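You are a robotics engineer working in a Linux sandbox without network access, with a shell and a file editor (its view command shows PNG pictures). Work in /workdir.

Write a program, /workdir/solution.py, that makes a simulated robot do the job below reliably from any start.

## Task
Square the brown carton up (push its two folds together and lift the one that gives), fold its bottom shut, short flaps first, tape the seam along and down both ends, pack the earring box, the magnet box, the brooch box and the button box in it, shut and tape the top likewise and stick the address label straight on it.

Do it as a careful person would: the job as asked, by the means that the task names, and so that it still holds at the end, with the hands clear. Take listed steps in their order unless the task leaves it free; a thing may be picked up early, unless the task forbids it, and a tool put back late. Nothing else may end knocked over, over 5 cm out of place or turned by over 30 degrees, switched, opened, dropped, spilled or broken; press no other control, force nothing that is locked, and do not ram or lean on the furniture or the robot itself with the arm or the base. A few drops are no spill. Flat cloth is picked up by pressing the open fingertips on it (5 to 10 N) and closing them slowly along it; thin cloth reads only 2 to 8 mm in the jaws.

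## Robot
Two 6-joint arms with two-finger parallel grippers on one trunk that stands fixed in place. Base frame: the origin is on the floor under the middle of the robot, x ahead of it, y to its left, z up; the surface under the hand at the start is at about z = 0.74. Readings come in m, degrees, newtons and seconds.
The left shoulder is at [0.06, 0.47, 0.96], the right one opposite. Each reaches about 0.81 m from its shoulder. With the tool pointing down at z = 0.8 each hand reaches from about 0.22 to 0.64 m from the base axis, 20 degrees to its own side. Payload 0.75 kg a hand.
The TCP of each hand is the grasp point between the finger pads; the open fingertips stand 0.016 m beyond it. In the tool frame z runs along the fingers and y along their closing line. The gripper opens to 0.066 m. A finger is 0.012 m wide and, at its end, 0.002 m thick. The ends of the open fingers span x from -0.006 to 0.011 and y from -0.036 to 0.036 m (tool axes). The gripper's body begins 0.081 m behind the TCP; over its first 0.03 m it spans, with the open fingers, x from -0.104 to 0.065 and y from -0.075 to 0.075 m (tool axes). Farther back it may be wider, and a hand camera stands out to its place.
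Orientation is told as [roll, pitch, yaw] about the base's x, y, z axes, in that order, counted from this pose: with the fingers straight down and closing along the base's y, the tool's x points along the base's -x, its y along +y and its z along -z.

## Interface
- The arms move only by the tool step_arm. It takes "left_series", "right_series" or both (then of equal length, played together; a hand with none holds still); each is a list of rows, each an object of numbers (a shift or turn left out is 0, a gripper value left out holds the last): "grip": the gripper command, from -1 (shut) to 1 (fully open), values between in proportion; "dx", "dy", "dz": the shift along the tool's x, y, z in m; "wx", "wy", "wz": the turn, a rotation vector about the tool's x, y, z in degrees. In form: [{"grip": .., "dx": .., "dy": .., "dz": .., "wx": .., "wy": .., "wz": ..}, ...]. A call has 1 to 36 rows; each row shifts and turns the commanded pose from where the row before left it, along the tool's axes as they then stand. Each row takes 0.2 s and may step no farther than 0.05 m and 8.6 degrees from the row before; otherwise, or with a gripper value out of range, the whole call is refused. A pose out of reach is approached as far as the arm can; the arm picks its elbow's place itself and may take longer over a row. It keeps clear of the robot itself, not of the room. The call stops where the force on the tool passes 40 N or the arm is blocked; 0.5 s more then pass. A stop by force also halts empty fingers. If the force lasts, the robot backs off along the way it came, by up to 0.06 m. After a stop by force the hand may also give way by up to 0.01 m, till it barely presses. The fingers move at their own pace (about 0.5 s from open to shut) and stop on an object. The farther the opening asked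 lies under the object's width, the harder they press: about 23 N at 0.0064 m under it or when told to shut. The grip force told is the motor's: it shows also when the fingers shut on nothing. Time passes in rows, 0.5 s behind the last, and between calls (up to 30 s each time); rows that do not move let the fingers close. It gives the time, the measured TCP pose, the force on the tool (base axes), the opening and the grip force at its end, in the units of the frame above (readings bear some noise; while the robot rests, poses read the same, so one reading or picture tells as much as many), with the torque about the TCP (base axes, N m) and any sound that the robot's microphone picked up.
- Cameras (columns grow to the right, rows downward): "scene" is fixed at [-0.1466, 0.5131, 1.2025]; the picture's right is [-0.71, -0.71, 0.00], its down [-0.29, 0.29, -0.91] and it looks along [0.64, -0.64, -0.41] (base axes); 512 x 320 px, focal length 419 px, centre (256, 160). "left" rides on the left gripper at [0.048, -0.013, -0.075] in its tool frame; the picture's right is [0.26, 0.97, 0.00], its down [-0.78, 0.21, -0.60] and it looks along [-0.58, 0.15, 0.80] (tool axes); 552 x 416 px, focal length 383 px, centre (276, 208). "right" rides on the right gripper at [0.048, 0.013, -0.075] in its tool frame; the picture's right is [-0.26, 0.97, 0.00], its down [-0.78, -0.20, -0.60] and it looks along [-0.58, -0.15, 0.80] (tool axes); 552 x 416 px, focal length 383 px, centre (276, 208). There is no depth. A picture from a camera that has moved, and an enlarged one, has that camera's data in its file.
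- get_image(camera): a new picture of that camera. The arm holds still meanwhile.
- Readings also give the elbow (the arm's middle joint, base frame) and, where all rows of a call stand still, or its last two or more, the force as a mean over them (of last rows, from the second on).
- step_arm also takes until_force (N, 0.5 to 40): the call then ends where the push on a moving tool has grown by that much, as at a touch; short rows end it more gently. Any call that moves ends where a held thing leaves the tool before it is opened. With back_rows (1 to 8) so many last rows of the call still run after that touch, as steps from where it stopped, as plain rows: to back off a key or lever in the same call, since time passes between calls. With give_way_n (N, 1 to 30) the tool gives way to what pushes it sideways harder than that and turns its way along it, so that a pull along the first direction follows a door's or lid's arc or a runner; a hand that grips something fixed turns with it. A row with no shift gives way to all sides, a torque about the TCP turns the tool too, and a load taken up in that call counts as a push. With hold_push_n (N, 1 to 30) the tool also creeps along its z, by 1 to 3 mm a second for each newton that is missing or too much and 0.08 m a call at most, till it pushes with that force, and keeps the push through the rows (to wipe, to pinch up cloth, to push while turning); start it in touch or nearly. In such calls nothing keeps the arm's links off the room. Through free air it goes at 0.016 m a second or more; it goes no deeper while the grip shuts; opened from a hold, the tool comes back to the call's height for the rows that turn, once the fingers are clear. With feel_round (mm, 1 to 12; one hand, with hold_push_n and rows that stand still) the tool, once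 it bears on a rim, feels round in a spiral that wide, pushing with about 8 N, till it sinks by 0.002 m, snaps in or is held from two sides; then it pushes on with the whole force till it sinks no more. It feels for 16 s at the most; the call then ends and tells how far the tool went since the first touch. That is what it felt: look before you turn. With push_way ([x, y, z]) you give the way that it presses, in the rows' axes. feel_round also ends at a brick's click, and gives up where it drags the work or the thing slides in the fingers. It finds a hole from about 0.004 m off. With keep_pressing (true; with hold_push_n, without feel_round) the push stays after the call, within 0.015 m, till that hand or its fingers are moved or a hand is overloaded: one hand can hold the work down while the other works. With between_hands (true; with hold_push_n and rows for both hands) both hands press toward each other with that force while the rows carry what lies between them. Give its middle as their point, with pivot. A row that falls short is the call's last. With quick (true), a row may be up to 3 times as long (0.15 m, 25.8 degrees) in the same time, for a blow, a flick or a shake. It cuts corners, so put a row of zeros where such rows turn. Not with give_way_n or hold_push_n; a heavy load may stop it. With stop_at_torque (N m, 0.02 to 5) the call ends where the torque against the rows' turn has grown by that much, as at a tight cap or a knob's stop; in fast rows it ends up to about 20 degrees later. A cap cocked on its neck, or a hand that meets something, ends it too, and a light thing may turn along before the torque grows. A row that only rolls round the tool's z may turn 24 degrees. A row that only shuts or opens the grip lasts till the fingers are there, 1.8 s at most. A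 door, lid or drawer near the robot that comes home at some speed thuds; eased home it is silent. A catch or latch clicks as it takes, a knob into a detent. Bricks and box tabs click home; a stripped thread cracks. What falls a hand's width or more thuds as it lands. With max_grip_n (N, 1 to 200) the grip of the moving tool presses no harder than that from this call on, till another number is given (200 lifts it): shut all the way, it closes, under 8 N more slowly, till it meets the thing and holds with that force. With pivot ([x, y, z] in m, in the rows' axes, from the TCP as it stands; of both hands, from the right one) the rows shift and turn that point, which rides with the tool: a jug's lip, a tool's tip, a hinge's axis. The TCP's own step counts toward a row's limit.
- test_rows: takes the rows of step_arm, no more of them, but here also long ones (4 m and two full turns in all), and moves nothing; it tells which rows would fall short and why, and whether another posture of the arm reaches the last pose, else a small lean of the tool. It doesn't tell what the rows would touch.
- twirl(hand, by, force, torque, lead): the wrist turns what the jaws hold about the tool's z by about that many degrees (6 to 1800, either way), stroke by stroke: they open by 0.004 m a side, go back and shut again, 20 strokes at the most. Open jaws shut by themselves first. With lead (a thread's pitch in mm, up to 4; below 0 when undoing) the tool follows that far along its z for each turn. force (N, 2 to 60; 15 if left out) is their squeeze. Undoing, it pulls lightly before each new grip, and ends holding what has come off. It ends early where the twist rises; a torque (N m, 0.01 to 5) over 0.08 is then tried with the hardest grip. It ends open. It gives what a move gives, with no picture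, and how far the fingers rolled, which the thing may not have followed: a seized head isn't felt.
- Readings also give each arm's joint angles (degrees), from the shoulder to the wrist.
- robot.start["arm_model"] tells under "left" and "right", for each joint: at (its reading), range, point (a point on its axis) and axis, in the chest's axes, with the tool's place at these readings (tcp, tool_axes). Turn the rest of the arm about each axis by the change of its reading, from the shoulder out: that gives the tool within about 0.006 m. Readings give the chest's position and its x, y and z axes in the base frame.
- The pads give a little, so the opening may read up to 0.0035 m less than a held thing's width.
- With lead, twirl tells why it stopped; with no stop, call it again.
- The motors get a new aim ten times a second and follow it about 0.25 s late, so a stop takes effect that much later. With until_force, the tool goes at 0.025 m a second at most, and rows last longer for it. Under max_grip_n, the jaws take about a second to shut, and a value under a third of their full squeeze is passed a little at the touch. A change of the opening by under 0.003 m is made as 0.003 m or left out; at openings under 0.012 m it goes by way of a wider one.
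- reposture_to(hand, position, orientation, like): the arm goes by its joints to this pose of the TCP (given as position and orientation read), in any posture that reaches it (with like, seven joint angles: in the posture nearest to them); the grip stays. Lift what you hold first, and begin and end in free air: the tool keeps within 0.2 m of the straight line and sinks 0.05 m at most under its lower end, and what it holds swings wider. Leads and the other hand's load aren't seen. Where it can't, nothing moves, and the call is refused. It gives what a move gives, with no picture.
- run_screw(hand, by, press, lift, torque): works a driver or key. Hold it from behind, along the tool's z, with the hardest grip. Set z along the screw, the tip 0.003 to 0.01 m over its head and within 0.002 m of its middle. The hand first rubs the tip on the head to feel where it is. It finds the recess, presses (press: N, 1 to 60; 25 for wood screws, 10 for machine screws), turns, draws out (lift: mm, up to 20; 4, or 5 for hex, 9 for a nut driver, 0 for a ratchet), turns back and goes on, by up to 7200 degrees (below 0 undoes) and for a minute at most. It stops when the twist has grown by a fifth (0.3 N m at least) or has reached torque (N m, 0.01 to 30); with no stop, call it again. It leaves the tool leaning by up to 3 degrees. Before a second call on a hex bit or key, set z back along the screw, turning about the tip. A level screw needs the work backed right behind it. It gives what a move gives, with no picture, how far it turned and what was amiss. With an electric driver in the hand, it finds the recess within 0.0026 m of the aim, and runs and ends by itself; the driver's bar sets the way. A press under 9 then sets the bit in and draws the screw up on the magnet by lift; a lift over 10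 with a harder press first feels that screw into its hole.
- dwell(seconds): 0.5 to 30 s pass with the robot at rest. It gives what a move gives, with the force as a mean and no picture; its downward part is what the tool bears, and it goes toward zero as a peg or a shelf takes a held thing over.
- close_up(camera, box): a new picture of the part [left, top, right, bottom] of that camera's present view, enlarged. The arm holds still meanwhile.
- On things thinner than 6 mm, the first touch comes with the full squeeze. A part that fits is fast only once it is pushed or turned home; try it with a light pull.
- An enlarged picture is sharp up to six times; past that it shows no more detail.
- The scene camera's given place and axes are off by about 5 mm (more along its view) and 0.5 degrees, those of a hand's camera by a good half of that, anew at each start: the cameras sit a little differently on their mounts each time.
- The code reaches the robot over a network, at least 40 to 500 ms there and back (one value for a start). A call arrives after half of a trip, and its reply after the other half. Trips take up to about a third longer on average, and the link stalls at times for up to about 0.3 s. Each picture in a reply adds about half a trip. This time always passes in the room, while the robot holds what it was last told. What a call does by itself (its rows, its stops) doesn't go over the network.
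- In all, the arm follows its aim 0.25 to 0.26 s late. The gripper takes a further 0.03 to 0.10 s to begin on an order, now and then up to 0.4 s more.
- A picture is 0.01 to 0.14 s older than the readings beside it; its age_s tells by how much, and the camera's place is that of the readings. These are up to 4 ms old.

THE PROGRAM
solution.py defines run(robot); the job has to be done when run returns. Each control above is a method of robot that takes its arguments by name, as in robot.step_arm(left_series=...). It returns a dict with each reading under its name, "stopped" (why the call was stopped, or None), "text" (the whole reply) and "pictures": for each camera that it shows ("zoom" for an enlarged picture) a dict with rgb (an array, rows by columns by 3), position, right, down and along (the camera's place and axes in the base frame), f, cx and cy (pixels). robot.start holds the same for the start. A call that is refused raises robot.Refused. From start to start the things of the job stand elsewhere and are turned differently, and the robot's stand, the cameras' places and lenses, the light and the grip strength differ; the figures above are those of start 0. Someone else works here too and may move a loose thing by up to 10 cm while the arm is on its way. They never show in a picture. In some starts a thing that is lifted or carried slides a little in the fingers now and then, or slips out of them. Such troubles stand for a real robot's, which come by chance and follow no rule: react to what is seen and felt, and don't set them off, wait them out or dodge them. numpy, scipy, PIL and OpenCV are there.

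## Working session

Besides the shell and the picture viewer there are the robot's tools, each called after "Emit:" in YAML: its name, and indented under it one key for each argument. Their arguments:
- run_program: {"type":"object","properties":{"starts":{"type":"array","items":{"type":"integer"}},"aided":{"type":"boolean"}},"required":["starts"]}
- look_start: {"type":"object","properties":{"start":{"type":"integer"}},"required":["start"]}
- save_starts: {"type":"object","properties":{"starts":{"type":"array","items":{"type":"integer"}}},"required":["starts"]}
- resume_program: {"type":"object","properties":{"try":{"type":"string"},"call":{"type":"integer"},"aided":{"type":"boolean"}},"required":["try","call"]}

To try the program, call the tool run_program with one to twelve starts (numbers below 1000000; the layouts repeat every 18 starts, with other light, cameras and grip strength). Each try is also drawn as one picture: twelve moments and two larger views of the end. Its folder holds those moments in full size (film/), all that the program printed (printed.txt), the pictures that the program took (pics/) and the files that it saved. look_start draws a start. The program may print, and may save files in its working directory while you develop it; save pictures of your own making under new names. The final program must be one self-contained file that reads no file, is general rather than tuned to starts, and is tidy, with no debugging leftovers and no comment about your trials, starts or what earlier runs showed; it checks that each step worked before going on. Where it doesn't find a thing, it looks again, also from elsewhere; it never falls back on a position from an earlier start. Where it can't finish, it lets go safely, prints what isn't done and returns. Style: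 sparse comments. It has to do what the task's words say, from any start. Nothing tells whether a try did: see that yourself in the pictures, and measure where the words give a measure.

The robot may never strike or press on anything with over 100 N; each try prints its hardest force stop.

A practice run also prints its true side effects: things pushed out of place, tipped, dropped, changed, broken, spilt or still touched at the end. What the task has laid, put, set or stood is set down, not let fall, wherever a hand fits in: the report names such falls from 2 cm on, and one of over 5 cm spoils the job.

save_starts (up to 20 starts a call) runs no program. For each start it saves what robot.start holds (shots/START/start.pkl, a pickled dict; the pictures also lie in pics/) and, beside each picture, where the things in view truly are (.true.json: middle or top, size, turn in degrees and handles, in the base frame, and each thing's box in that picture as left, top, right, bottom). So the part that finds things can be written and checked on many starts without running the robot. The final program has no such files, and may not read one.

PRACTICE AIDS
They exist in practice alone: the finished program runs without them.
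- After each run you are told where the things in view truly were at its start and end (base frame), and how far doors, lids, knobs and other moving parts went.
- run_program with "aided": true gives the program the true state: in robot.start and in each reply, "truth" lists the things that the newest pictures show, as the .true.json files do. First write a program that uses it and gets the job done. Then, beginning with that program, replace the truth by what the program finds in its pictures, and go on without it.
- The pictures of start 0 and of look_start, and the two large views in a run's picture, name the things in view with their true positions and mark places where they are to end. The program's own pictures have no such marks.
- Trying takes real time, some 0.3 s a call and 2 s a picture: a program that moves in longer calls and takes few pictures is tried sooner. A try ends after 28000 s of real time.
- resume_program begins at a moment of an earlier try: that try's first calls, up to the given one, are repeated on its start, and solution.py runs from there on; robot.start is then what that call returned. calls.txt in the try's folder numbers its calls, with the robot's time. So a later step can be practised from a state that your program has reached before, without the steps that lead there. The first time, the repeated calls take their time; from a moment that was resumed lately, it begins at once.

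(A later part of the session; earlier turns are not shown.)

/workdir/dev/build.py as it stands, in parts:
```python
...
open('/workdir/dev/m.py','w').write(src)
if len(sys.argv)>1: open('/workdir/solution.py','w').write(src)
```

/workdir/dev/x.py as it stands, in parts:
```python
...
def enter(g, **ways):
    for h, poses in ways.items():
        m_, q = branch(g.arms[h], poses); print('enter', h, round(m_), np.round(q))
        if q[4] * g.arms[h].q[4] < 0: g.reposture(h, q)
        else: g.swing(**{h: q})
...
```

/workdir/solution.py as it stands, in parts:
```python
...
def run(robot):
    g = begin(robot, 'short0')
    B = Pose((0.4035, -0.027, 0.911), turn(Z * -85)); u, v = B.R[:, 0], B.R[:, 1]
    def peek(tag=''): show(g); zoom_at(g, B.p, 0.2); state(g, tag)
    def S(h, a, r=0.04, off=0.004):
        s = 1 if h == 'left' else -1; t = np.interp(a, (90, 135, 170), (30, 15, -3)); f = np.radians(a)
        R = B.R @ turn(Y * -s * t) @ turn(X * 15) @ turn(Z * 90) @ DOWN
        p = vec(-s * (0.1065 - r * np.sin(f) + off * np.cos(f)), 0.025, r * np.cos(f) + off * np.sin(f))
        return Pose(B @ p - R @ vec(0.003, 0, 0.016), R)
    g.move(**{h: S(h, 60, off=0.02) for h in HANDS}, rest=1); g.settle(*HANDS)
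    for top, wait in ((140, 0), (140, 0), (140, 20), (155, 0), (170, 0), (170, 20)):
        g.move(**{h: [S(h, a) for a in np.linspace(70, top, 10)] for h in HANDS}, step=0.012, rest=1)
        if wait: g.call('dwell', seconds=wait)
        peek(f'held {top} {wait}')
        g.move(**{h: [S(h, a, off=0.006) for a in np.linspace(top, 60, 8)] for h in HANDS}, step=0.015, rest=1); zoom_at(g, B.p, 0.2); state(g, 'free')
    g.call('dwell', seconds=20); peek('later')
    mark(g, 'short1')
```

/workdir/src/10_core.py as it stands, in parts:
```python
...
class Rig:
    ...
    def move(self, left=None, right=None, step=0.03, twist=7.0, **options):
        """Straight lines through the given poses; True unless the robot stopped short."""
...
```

```bash
cd /workdir; cat $(dev/L)/log.txt | cut -c1-200
```

```text
#123 l [0.42  0.054 0.904] err [ 0.2 -2.4  4.9] [-0.7 -0.5  0.1] F [-8. 10.  2.] gap 0.0 q [-49  30  80   4  53 -63]
#123 r [ 0.436 -0.103  0.902] err [1.4 3.  3.7] [ 0.4 -0.4 -0.1] F [-8. -6.  2.] gap 0.0 q [44 25 88  3 46 43]
   held 140 0#124 carton [0.327, -0.031, 0.864] yaw -85.0 tilt 90 bb=1 fb=-2 lb=135 rb=128 bt=0 lt=1 rt=-0 bw=92 lw=88 rw=88 
   free#126 carton [0.327, -0.03, 0.864] yaw -85.0 tilt 90 bb=1 fb=-2 lb=75 rb=77 bt=0 lt=1 rt=-0 bw=92 lw=88 rw=88 
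#127 l [0.421 0.054 0.904] err [ 0.5 -1.8  5.6] [-1.  -0.4 -0.1] F [-7.  9.  2.] gap 0.0 q [-49  30  80   3  52 -62]
#127 r [ 0.435 -0.103  0.902] err [0.8 2.9 3.5] [ 0.4 -0.4 -0.2] F [-7. -7.  1.] gap 0.0 q [44 25 88  3 46 43]
   held 140 0#128 carton [0.327, -0.031, 0.864] yaw -85.0 tilt 90 bb=1 fb=-2 lb=135 rb=128 bt=0 lt=1 rt=-0 bw=92 lw=88 rw=88 
   free#130 carton [0.328, -0.031, 0.864] yaw -85.0 tilt 90 bb=1 fb=-2 lb=78 rb=78 bt=0 lt=1 rt=-0 bw=92 lw=88 rw=88 
#132 l [0.421 0.053 0.901] err [ 0.9 -3.   1.8] [-0.7 -0.2  0.2] F [-2.  2.  4.] gap 0.0 q [-49  30  80   4  53 -63]
#132 r [ 0.435 -0.102  0.902] err [0.7 4.1 3.5] [ 0.4 -0.4  0.1] F [-2. -0.  4.] gap 0.0 q [44 25 88  3 46 43]
   held 140 20#133 carton [0.327, -0.031, 0.864] yaw -85.0 tilt 90 bb=1 fb=-1 lb=138 rb=127 bt=-0 lt=1 rt=-0 bw=92 lw=88 rw=88 
   free#135 carton [0.327, -0.031, 0.864] yaw -85.0 tilt 90 bb=1 fb=-1 lb=83 rb=80 lt=1 rt=-0 bw=92 lw=88 rw=88 
#136 l [0.42  0.059 0.898] err [ 0.6 -2.9  5.2] [-1.  -0.4  0.1] F [-8.  8.  1.] gap 0.0 q [-51  33  75   8  61 -64]
#136 r [ 0.434 -0.107  0.896] err [-0.7  4.5  3. ] [ 0.6 -0.2 -0.1] F [-9. -8.  0.] gap 0.0 q [46 27 85 -4 52 48]
   held 155 0#137 carton [0.327, -0.031, 0.864] yaw -85.0 tilt 90 bb=1 fb=-1 lb=151 rb=139 bt=-0 lt=1 rt=-0 bw=92 lw=88 rw=88 
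   free#139 carton [0.327, -0.031, 0.864] yaw -85.0 tilt 90 bb=1 fb=-1 lb=88 rb=86 lt=1 rt=-0 bw=93 lw=87 rw=87 
#140 l [0.419 0.064 0.895] err [-0.2 -5.1  6.7] [-1.4 -0.5  0.1] F [-8.  7.  2.] gap 0.0 q [-52  36  69  12  70 -64]
#140 r [ 0.434 -0.113  0.891] err [-1.6  6.6  2.4] [ 0.5 -0.2  0.3] F [-8. -6.  1.] gap 0.0 q [ 48  30  81 -10  59  50]
   held 170 0#141 carton [0.326, -0.028, 0.865] yaw -85.0 tilt 90 bb=1 fb=-1 lb=160 rb=156 bt=-1 lt=1 rt=-0 bw=93 lw=87 rw=87 
   free#143 carton [0.326, -0.027, 0.864] yaw -86.0 tilt 90 bb=1 fb=-1 lb=99 rb=100 lt=1 rt=-0 bw=93 lw=87 rw=87 
#145 l [0.418 0.065 0.893] err [-1.3 -4.2  4.5] [-0.9 -0.4 -0. ] F [-3. -0.  4.] gap 0.0 q [-52  37  69  12  70 -64]
#145 r [ 0.434 -0.112  0.89 ] err [-1.8  6.9  1.5] [ 0.4 -0.2  0.4] F [-3.  1.  4.] gap 0.0 q [ 48  30  81 -11  59  50]
   held 170 20#146 carton [0.324, -0.024, 0.864] yaw -86.0 tilt 90 bb=1 fb=-1 lb=160 rb=156 bt=0 lt=1 rt=-0 bw=94 lw=86 rw=86 
   free#148 carton [0.324, -0.025, 0.864] yaw -86.0 tilt 90 bb=1 fb=-1 lb=105 rb=105 lt=1 rt=-0 bw=93 lw=87 rw=87 
#149 l [0.419 0.06  0.947] err [-0.7  2.7 -3.1] [0.  0.6 0.5] F [ 4. -4. -2.] gap 0.0 q [-45  20  92 -13  38 -52]
#149 r [ 0.437 -0.106  0.951] err [2.4 1.6 0.9] [-0.  -0.1  0. ] F [ 3.  4. -3.] gap 0.0 q [37 17 95 27 39 25]
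   later#150 carton [0.324, -0.025, 0.864] yaw -86.0 tilt 90 bb=1 fb=-1 lb=105 rb=105 lt=1 rt=-0 bw=93 lw=87 rw=87 
MARK short1 call 150 035_start1
```

```bash
cd /workdir
cp runs/033_start1/solution.py solution.py; sed -i "s/'short0'/'short1'/; s/(0.4035, -0.027, 0.915), turn(Z \* -85)/(0.401, -0.024, 0.915), turn(Z * -86)/" solution.py
python3 - <<'EOF'
s=open('/workdir/solution.py').read()
s=s.replace("    enter(g, **{h: [F(h, 0","    g.move(**{h: g.arms[h].goal + Z * 0.09 + u * (-0.04 if h == 'left' else 0.04) for h in HANDS})\n    enter(g, **{h: [F(h, 0")
open('/workdir/solution.py','w').write(s)
EOF
dev/dry | cut -c1-100
```

```text
enter left 31 [-38.  30.  55. -29.  70.  51.]
enter right 45 [ 42.   6.  90.  33.  63. -62.]
enter right 38 [ 1.  8. 97.  0. 74. -7.]
26.035360474581978 [  23.5422  -21.9142  126.261   -20.9545   26.0354 -141.018 ] [array([ 0.6 , -0.4
    [0.496, -0.439, 0.769] 8.0 0 [[0.406, -0.469, 0.769]] pred [ 0.4183 -0.2718  0.9922] [ 0.4183 -0
dry ok
```

Emit:
resume_program:
  try: "035_start1"
  call: 150
  aided: true

```text
start 1: the program ran to its end; ended at 382 s after 32 calls; force stops 0; side effects: order back is still touched; order left bottom is still touched; order gun is still touched; order back bottom is still touched; picture: runs/036_start1/film.png
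truly, at the start (base frame, m): brown carton middle [0.426, -0.021, 0.742], turned -97.0 degrees; earring box middle [0.309, 0.33, 0.753], turned -161.0 degrees; brown carton inside top [0.384, -0.016, 0.818], turned -97.0 degrees; magnet box middle [0.36, 0.175, 0.755], turned -72.0 degrees; brooch box middle [0.467, 0.209, 0.752], turned 169.0 degrees; button box middle [0.445, 0.319, 0.754], turned 4.0 degrees; address label middle [0.567, 0.21, 0.815], turned -76.0 degrees; brown carton front bottom flap middle [0.34, -0.011, 0.742], turned to 0.0 degrees (shut 90.0, open 0.0); brown carton left bottom flap middle [0.348, 0.018, 0.748], turned to 0.0 degrees (shut 90.0, open 0.0); brown carton back bottom flap middle [0.323, -0.16, 0.751], turned to 0.0 degrees (shut 90.0, open 0.0); brown carton left wall middle [0.43, 0.009, 0.748], turned to 2.0 degrees (shut 90.0, open 0.0); brown carton back wall middle [0.409, -0.17, 0.751], turned to 178.0 degrees (shut 90.0, open 0.0); brown carton left top flap middle [0.511, -0.001, 0.748], turned to 0.0 degrees (shut 90.0, open 0.0); brown carton front top flap middle [0.512, -0.031, 0.742], turned to 0.0 degrees (shut 90.0, open 0.0); brown carton back top flap middle [0.495, -0.18, 0.751], turned to 0.0 degrees (shut 90.0, open 0.0); carton leaflet middle [0.684, -0.096, 0.873], turned -101.0 degrees
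truly, at the end (base frame, m): brown carton middle [0.312, -0.08, 0.864], turned -63.0 degrees; earring box middle [0.309, 0.33, 0.753], turned -161.0 degrees; brown carton inside top [0.38, -0.045, 0.906], turned -63.0 degrees; magnet box middle [0.36, 0.175, 0.755], turned -72.0 degrees; brooch box middle [0.467, 0.209, 0.752], turned 169.0 degrees; button box middle [0.445, 0.319, 0.754], turned 4.0 degrees; address label middle [0.567, 0.21, 0.815], turned -76.0 degrees; brown carton left bottom flap middle [0.349, 0.013, 0.9], turned to 102.0 degrees (shut 90.0, open 0.0); brown carton back bottom flap middle [0.447, -0.018, 0.95], turned to 7.6 degrees (shut 90.0, open 0.0); red tape gun middle [0.423, -0.267, 0.989], turned 98.0 degrees; brown carton left wall middle [0.333, 0.047, 0.864], turned to 87.4 degrees (shut 90.0, open 0.0); brown carton back wall middle [0.452, -0.016, 0.864], turned to 92.6 degrees (shut 90.0, open 0.0); brown carton front bottom flap middle [0.336, -0.068, 0.939], turned to 45.5 degrees (shut 90.0, open 0.0); brown carton right bottom flap middle [0.415, -0.108, 0.905], turned to 95.1 degrees (shut 90.0, open 0.0); brown carton left top flap middle [0.333, 0.046, 0.782], turned to 1.3 degrees (shut 90.0, open 0.0); brown carton back top flap middle [0.452, -0.016, 0.778], turned to -0.6 degrees (shut 90.0, open 0.0)
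truly, parts that move: brown carton front bottom flap turns from 90 (shut) to 0 (open) degrees: 0 at the start, -1.5 to 88.3 on the way, 45.5 at the end; brown carton left bottom flap turns from 90 (shut) to 0 (open) degrees: 0 at the start, 0 to 159.7 on the way, 102 at the end; brown carton back bottom flap turns from 90 (shut) to 0 (open) degrees: 0 at the start, 0 to 21.8 on the way, 7.6 at the end; brown carton left wall turns from 90 (shut) to 0 (open) degrees: 2 at the start, 2 to 87.5 on the way, 87.4 at the end; brown carton back wall turns from 90 (shut) to 0 (open) degrees: 178 at the start, 92.5 to 178 on the way, 92.6 at the end; brown carton left top flap turns from 90 (shut) to 0 (open) degrees: 0 at the start, 0 to 1.4 on the way, 1.3 at the end; brown carton front top flap turns from 90 (shut) to 0 (open) degrees: 0 at the start, 0 to 1.4 on the way, 1.4 at the end; brown carton back top flap turns from 90 (shut) to 0 (open) degrees: 0 at the start, -2.9 to 0.5 on the way, -0.6 at the end
```

```bash
cd /workdir; cat $(dev/L)/log.txt | cut -c1-170; dev/sv -c 4 -s 0.6 -7
```

```text
enter left 31 [-38.  30.  55. -29.  70.  51.]
enter right 45 [ 42.   6.  90.  33.  63. -62.]
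#159 l [0.432 0.041 0.985] err [ 9.3  5.4 -1.8] [ 0.1 -0.7  0.8] F [17. -8.  2.] gap 0.0659 q [-39  25  78 -36  54  58]
#159 r [ 0.374 -0.082  0.994] err [-5.   1.   6.4] [0.5 0.1 0.1] F [-14.  -8.   1.] gap 0.0659 q [ 38  14  93  42  54 -71]
   held 20#160 carton [0.326, -0.027, 0.864] yaw -84.0 tilt 90 bb=9 fb=12 lb=104 rb=104 bt=0 lt=1 bw=93 lw=87 rw=87 
#161 l [0.418 0.041 0.982] err [13.3  7.  10.5] [-1. -2.  1.] F [16. -5.  8.] gap 0.0659 q [-40  22  84 -37  50  60]
#161 r [ 0.394 -0.079  0.982] err [-3.1  3.2 10.7] [ 0.9 -0.3 -0.1] F [-11.  -8.   4.] gap 0.0659 q [ 37  17  90  43  54 -73]
   held 45#162 carton [0.322, -0.027, 0.864] yaw -83.0 tilt 90 bb=18 fb=38 lb=104 rb=104 lt=1 rt=-0 bw=93 lw=87 rw=87 
#163 l [0.418 0.04  0.974] err [21.3  6.3 22.5] [-2.3 -4.3  1.6] F [18. -4. 19.] gap 0.0659 q [-40  21  87 -39  45  63]
#163 r [ 0.401 -0.078  0.975] err [-4.6  3.8 24. ] [ 2.1 -1.2  0.2] F [-7. -6. 19.] gap 0.0644 q [ 36  18  91  45  52 -76]
   held 70#164 carton [0.322, -0.027, 0.864] yaw -83.0 tilt 90 bb=22 fb=47 lb=104 rb=104 lt=1 rt=-0 bw=93 lw=87 rw=87 
#165 l [0.409 0.038 0.947] err [12.3  4.5 12. ] [-1.3 -2.2  1.2] F [10. -2. 10.] gap 0.0659 q [-41  23  89 -41  43  64]
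#165 r [ 0.403 -0.078  0.948] err [-3.   3.5 12.4] [ 1.4 -0.5  0.2] F [-2. -1.  9.] gap 0.0655 q [ 36  21  92  46  50 -78]
   held 90#166 carton [0.31, -0.046, 0.864] yaw -74.0 tilt 90 bb=11 fb=77 lb=104 rb=104 lt=1 rt=-0 bw=93 lw=87 rw=87 
#167 l [0.406 0.038 0.934] err [9.8 4.9 7. ] [-0.7 -1.4  0.8] F [ 8. -1.  9.] gap 0.0659 q [-41  24  90 -41  43  65]
#167 r [ 0.403 -0.079  0.937] err [-2.1  2.5  9.8] [ 1.1 -0.2  0. ] F [-1. -1.  8.] gap 0.0659 q [ 36  22  93  47  49 -79]
   press#168 carton [0.307, -0.052, 0.864] yaw -72.0 tilt 90 bb=8 fb=88 lb=104 rb=104 bt=-3 lt=1 rt=-0 bw=93 lw=87 rw=87 
MARK long0 call 168 036_start1
#169 l [0.397 0.034 0.927] err [0.9 0.1 0.1] [-0.2 -0.4  0.3] F [-2.  2.  3.] gap 0.0655 q [-42  25  90 -41  43  64]
#169 r [ 0.416 -0.231  1.033] err [ 0.2  0.6 -0.2] [ 0.1 -0.1  0. ] F [12.  4.  1.] gap 0.0655 q [ 17   6  96  43  71 -85]
   alone#170 carton [0.313, -0.08, 0.864] yaw -63.0 tilt 90 bb=8 fb=46 lb=100 rb=95 bt=-1 lt=1 bw=92 lw=88 rw=88 
enter right 38 [ 1.  8. 97.  0. 74. -7.]
26.035360474581978 [  23.5422  -21.9142  126.261   -20.9545   26.0354 -141.018 ] [array([ 0.6 , -0.48,  0.87]), array([ 0.61, -0.38,  0.91]), array([ 0.57, -0.3 ,  0.92])
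#181 l [0.397 0.034 0.926] err [ 0.8  0.4 -1.1] [-0.  -0.3  0.2] F [-0.  2.  5.] gap 0.0655 q [-42  25  90 -41  43  64]
#181 r [ 0.423 -0.263  1.047] err [ 0.4  0.8 -0.8] [-0.4  0.1 -0.1] F [10.  8. -2.] gap 0.0218 q [  39  -13  122  -41   30 -107]
   gun#182 carton [0.312, -0.08, 0.864] yaw -63.0 tilt 90 bb=8 fb=46 lb=102 rb=95 bt=-1 lt=1 bw=93 lw=87 
    [0.423, -0.267, 0.99] 98.0 89 [[0.424, -0.265, 1.085]] pred [ 0.4187 -0.2714  0.9915] [ 0.4187 -0.2703  1.087 ] roller [ 0.4132 -0.1941  0.8687] []
MARK tape0 call 182 036_start1
[160, 162, 164, 166, 168, 170, 182]
```

View /workdir/tmp/m.png

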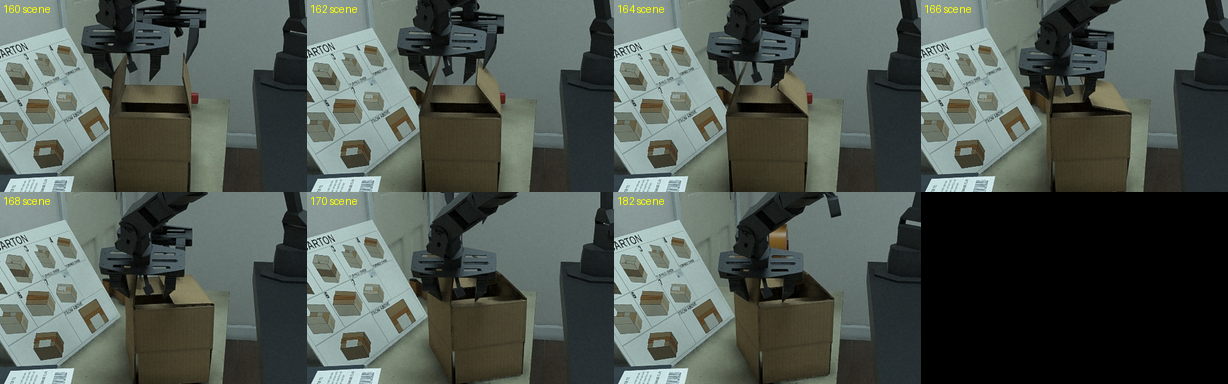

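```bash
cd /workdir; ls; cat src/10_core.py
```

```text
ck
dev
pics
runs
shots
solution.py
src
start0
tmp
"""Erects a flat carton, tapes its bottom, packs four boxes, tapes its top and labels it."""
import cv2
import numpy as np
from scipy import ndimage, sparse
from scipy.optimize import least_squares
from scipy.sparse.linalg import spsolve
from scipy.spatial.transform import Rotation

X, Y, Z = np.eye(3)
TABLE = 0.74
HANDS = ('left', 'right')
DOWN = np.diag([-1.0, 1.0, -1.0])


class Trouble(Exception):
    pass


def vec(*v):
    return np.array(v, float)


def unit(v):
    return np.asarray(v, float) / np.linalg.norm(v)


def norm(v):
    return float(np.linalg.norm(v))


def wrap(deg, period=360.0):
    return (deg + period / 2) % period - period / 2


def turn(rv):
    """Rotation matrix of a rotation vector in degrees."""
    return cv2.Rodrigues(np.radians(np.asarray(rv, float)))[0]


def rotvec(R):
    return Rotation.from_matrix(R).as_rotvec(degrees=True)


def rpy(roll, pitch, yaw):
    return turn(Z * yaw) @ turn(Y * pitch) @ turn(X * roll) @ DOWN


def heading(v):
    return float(np.degrees(np.arctan2(v[1], v[0])))


def axes(z, y):
    """Tool axes with the fingers along z, closing along y."""
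    z = unit(z)
    y = unit(np.asarray(y, float) - z * np.dot(y, z))
    return np.stack([np.cross(y, z), y, z], 1)


class Pose:
    def __init__(self, p, R=None):
        self.p = np.array(p, float)
        self.R = np.eye(3) if R is None else np.array(R, float)

    def __matmul__(self, other):
        if isinstance(other, Pose):
            return Pose(self.p + self.R @ other.p, self.R @ other.R)
        return np.asarray(other) @ self.R.T + self.p

    def __add__(self, shift):
        return Pose(self.p + shift, self.R)

    @property
    def inv(self):
        return Pose(-self.R.T @ self.p, self.R.T)

    def about(self, point, rv):
        R = turn(rv)
        return Pose(point + R @ (self.p - point), R @ self.R)

    def toward(self, other, share):
        return Pose(self.p + (other.p - self.p) * share, self.R @ turn(rotvec(self.R.T @ other.R) * share))

    def apart(self, other):
        return norm(other.p - self.p), norm(rotvec(self.R.T @ other.R))


class Camera:
    """A picture and the place it was taken from."""

    def __init__(self, picture):
        self.rgb = np.ascontiguousarray(picture['rgb'])
        R = np.stack([picture[k] for k in ('right', 'down', 'along')], 1)
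        self.pose = Pose(picture['position'], Rotation.from_matrix(R).as_matrix())
        self.f = float(picture['f'])
        self.centre = vec(picture['cx'], picture['cy']) - 0.5
        self.size = vec(self.rgb.shape[1], self.rgb.shape[0])
        self.clear = np.ones(self.rgb.shape[:2], bool)

    def project(self, points):
        d = (np.asarray(points) - self.pose.p) @ self.pose.R
        return self.centre + self.f * d[..., :2] / np.maximum(d[..., 2:], 1e-3)

    def rays(self, pixels):
        d = (np.asarray(pixels, float) - self.centre) / self.f
        return np.concatenate([d, np.ones_like(d[..., :1])], -1) @ self.pose.R.T

    def hit(self, pixels, level, normal=Z):
        r = self.rays(pixels)
        return self.pose.p + r * ((level - self.pose.p @ normal) / (r @ normal))[..., None]


class Arm:
    """Kinematics of one arm, its calibration and the state of its command."""
    UPPER, FORE, HAND, CRANK = 0.3059, 0.3, 0.2, 11.31
    LOW = vec(-170, -100, 6, -170, -101, -171)
    HIGH = vec(170, 67, 174, 170, 122, 171)
    FRICTION = vec(0.13, 0.82, 0.36, 0.13, 0.16, 0.2)
    SAG = vec(0, 1.55, 2.0, 10.0, 4.5, 0)

    def __init__(self, name, model):
        self.name = name
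        self.side = 1 if name == 'left' else -1
        self.shoulder = vec(*model['point'][1]) + vec(0, 0, 0.96)
        self.signs = vec(-self.side, 1, 1, -self.side, 1, -self.side)
        self.offset = np.zeros(6)
        self.mount = Pose(np.zeros(3))
        self.bias = np.zeros(6)
        self.drift = np.zeros(6)
        self.command = self.goal = self.q = self.read = self.read_q = None
        self.gap = 0.066

    def chain(self, q):
        """Tool pose, joint axes and a point on each axis."""
        R = turn(Z * q[0])
        elbow = self.shoulder + R @ turn(Y * (q[1] + self.CRANK)) @ (self.UPPER * Z)
        fore = R @ turn(Y * (q[1] + q[2] - 90))
        wrist = elbow + self.FORE * fore[:, 0]
        rolled = fore @ turn(X * q[3])
        bent = rolled @ turn(Y * q[4])
        tool = bent @ turn(X * q[5]) @ turn(Y * 90)
        directions = np.array([Z, R[:, 1], R[:, 1], fore[:, 0], rolled[:, 1], bent[:, 0]])
        points = np.array([self.shoulder, self.shoulder, elbow, wrist, wrist, wrist])
        return Pose(wrist + self.HAND * tool[:, 2], tool), directions, points

    def forward(self, q):
        return self.chain(q)[0]

    def inverse(self, pose, near):
        w = pose.p - self.HAND * pose.R[:, 2] - self.shoulder
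        a, b = self.UPPER, self.FORE
        d = min(norm(w), a + b - 1e-6)
        lift = np.degrees(np.arctan2(w[2], np.hypot(w[0], w[1])) + np.arccos((a * a + d * d - b * b) / (2 * a * d)))
        slope = lift - 180 + np.degrees(np.arccos((a * a + b * b - d * d) / (2 * a * b)))
        q = vec(heading(w), 90 - lift - self.CRANK, lift + self.CRANK - slope, 0, 0, 0)
        M = (turn(Z * q[0]) @ turn(Y * -slope)).T @ pose.R @ turn(Y * -90)
        wrist = np.degrees([np.arctan2(M[1, 0], -M[2, 0]), np.arccos(np.clip(M[0, 0], -1, 1)), np.arctan2(M[0, 1], M[0, 2])])
        options = [near[3:] + wrap(v - near[3:]) for v in (wrist, vec(wrist[0] + 180, -wrist[1], wrist[2] + 180))]
        q[3:] = min(options, key=lambda v: norm(v - near[3:]))
        return q

    def margin(self, q):
        """Degrees left before a joint limit or the stretched elbow."""
        r = q - self.offset
        return float(min((r - self.LOW).min(), (self.HIGH - r).min(), q[2] - self.CRANK - 12))

    def motor_aim(self, q, drift):
        """The pose to command so that the sagging, sticking joints arrive at q."""
        tool, directions, points = self.chain(q)
        lever = lambda j, p: np.cross(p - points[j], -Z) @ directions[j]
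        hand = tool.p - 0.11 * tool.R[:, 2]
        load = vec(0, 0.4 * lever(1, points[2]) + 0.6 * lever(1, points[3]), 0.4 * lever(2, points[3]), 0, 0, 0)
        load += [0.7 * lever(j, hand) for j in range(6)]
        return self.forward(q - self.offset - self.SAG * load + self.FRICTION * drift + self.bias)

    def take(self, reading):
        self.read = Pose(reading[self.name + '_position'], rpy(*reading[self.name + '_orientation']))
        near = np.delete(reading[self.name + '_joint angles'], 2) * self.signs
        self.read_q = self.inverse(self.read, near)
        self.gap = reading[self.name + '_finger_gap']
        self.force = vec(*reading[self.name + '_force'])

    @property
    def now(self):
        return self.forward(self.read_q + self.offset)

    def rebase(self):
        self.q = self.read_q + self.offset
        self.goal = self.forward(self.q)

    def true_camera(self, pose, read_q):
        return self.forward(read_q + self.offset) @ self.forward(read_q).inv @ pose @ self.mount


class Rig:
    """Both arms and the cameras, in calibrated coordinates."""

    def __init__(self, robot):
        self.robot = robot
        self.arms = {h: Arm(h, robot.start['arm_model'][h]) for h in HANDS}
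        self.left, self.right = self.arms['left'], self.arms['right']
        self.scene = Camera(robot.start['pictures']['scene'])
        self.take(robot.start)
        for arm in self.arms.values():
            arm.rebase()
            arm.command = arm.read

    def take(self, reading):
        self.reading = reading
        for arm in self.arms.values():
            arm.take(reading)

    def call(self, name, **arguments):
        reply = getattr(self.robot, name)(**arguments)
        if 'left_position' in reply:
            self.take(reply)
        return reply

    def look(self, name, box=None):
        if box is None:
            view = Camera(self.call('get_image', camera=name)['pictures'][name])
        else:
            view = Camera(self.call('close_up', camera=name, box=[int(b) for b in box])['pictures']['zoom'])
        view.name, view.told = name, view.pose
        if name == 'scene':
            view.pose = self.scene.pose
        else:
            arm = self.arms[name]
            view.read_q, view.gap = arm.read_q, arm.gap
            view.pose = arm.true_camera(view.told, view.read_q)
        return view

    def reposture(self, hand, q):
        """Goes by the joints, which also pins the commanded pose down."""
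        arm = self.arms[hand]
        arm.drift = np.sign(q - arm.q)
        aim = arm.motor_aim(q, arm.drift)
        angles = Rotation.from_matrix(aim.R @ DOWN).as_euler('xyz', degrees=True)
        self.call('reposture_to', hand=hand, position=aim.p.tolist(), orientation=angles.tolist(),
                  like=np.insert((q - arm.offset) * arm.signs, 2, 0).tolist())
        arm.command, arm.q, arm.goal = aim, q.copy(), arm.forward(q)

    def move(self, left=None, right=None, step=0.03, twist=7.0, **options):
        """Straight lines through the given poses; True unless the robot stopped short."""
        ways = {h: w if isinstance(w, list) else [w] for h, w in zip(HANDS, (left, right)) if w is not None}
        tracks = {h: [] for h in ways}
        at = {h: self.arms[h].goal for h in ways}
        q = {h: self.arms[h].q for h in ways}
        for leg in zip(*ways.values()):
            spans = np.array([at[h].apart(to) for h, to in zip(ways, leg)]).max(0)
            n = max(1, int(np.ceil(max(spans[0] / step, spans[1] / twist) - 1e-6)))
            for h, to in zip(ways, leg):
                for k in range(1, n + 1):
                    q[h] = self.arms[h].inverse(at[h].toward(to, k / n), q[h])
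                    tracks[h].append(q[h])
                at[h] = to
        return self.play(tracks, **options)

    def swing(self, left=None, right=None, pace=6.5, **options):
        """Straight lines in joint space to the given joint angles."""
        ends = {h: q for h, q in zip(HANDS, (left, right)) if q is not None}
        n = max(1, int(np.ceil(max(np.abs(q - self.arms[h].q).max() for h, q in ends.items()) / pace)))
        return self.play({h: list(np.linspace(self.arms[h].q, q, n + 1)[1:]) for h, q in ends.items()}, **options)

    def play(self, tracks, grip=None, rest=0, **options):
        grips = grip if isinstance(grip, dict) else {h: grip for h in tracks}
        steps = {}
        for h, track in tracks.items():
            arm = self.arms[h]
            q, drift, steps[h] = arm.q, arm.drift, []
            for to in track + track[-1:] * rest:
                if arm.margin(to) < min(-2.0, arm.margin(q) - 0.01):
                    raise Trouble(f'a place is out of reach of the {h} arm')
                drift = np.clip(drift + (to - q) / 0.12, -1, 1)
                steps[h].append((to, drift, arm.motor_aim(to, drift)))
                q = to
        rows = {h: [] for h in tracks}
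        last = {h: self.arms[h].command for h in tracks}
        for group in zip(*steps.values()):
            spans = np.array([last[h].apart(s[2]) for h, s in zip(tracks, group)]).max(0)
            n = max(1, int(np.ceil(max(spans[0] / 0.048, spans[1] / 8.4))))
            for h, (q, drift, aim) in zip(tracks, group):
                rows[h] += [(q, drift, last[h].toward(aim, k / n)) for k in range(1, n + 1)]
                last[h] = aim
        for first in range(0, len(next(iter(rows.values()))), 36):
            series = {}
            for h in tracks:
                arm, series[h + '_series'] = self.arms[h], []
                for q, drift, aim in rows[h][first:first + 36]:
                    d = arm.command.inv @ aim
                    row = dict(zip(('dx', 'dy', 'dz', 'wx', 'wy', 'wz'), np.r_[d.p, rotvec(d.R)].tolist()))
                    if grips.get(h) is not None:
                        row['grip'] = float(grips[h])
                    series[h + '_series'].append(row)
                    arm.command, arm.q, arm.drift = aim, q, drift
                arm.goal = arm.forward(arm.q)
            reply = self.call('step_arm', **series, **options)
            if 'out of reach' in reply['text']:
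                raise Trouble('a place is out of reach')
            if reply['stopped']:
                for h in tracks:
                    arm = self.arms[h]
                    arm.command = arm.read
                    arm.rebase()
                return False
        return True

    def grip(self, hand, gap, rest=1, **options):
        value = np.clip(gap / 0.033 - 1, -1, 1)
        self.play({hand: [self.arms[hand].q]}, grip=value, rest=rest, **options)
        return self.arms[hand].gap

    def settle(self, *hands, within=0.0015, tries=3):
        """Takes up what the joints still lack of the goal; for free air."""
        for _ in range(tries):
            late = [h for h in hands if self.arms[h].now.apart(self.arms[h].goal)[0] > within
                    or self.arms[h].now.apart(self.arms[h].goal)[1] > within * 500]
            if not late:
                break
            for h in late:
                arm = self.arms[h]
                error = np.clip(arm.q - arm.read_q - arm.offset, -2, 2)
                back = (error * arm.drift < 0) & (np.abs(error) > 0.15)
                arm.bias = np.clip(arm.bias + np.where(error * arm.drift > 0, 0.9, 0.6 * back) * error, -3, 3)
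                arm.drift = np.where(back | (error * arm.drift > 0), np.sign(error), arm.drift)
            self.play({h: [self.arms[h].q] for h in late})
```

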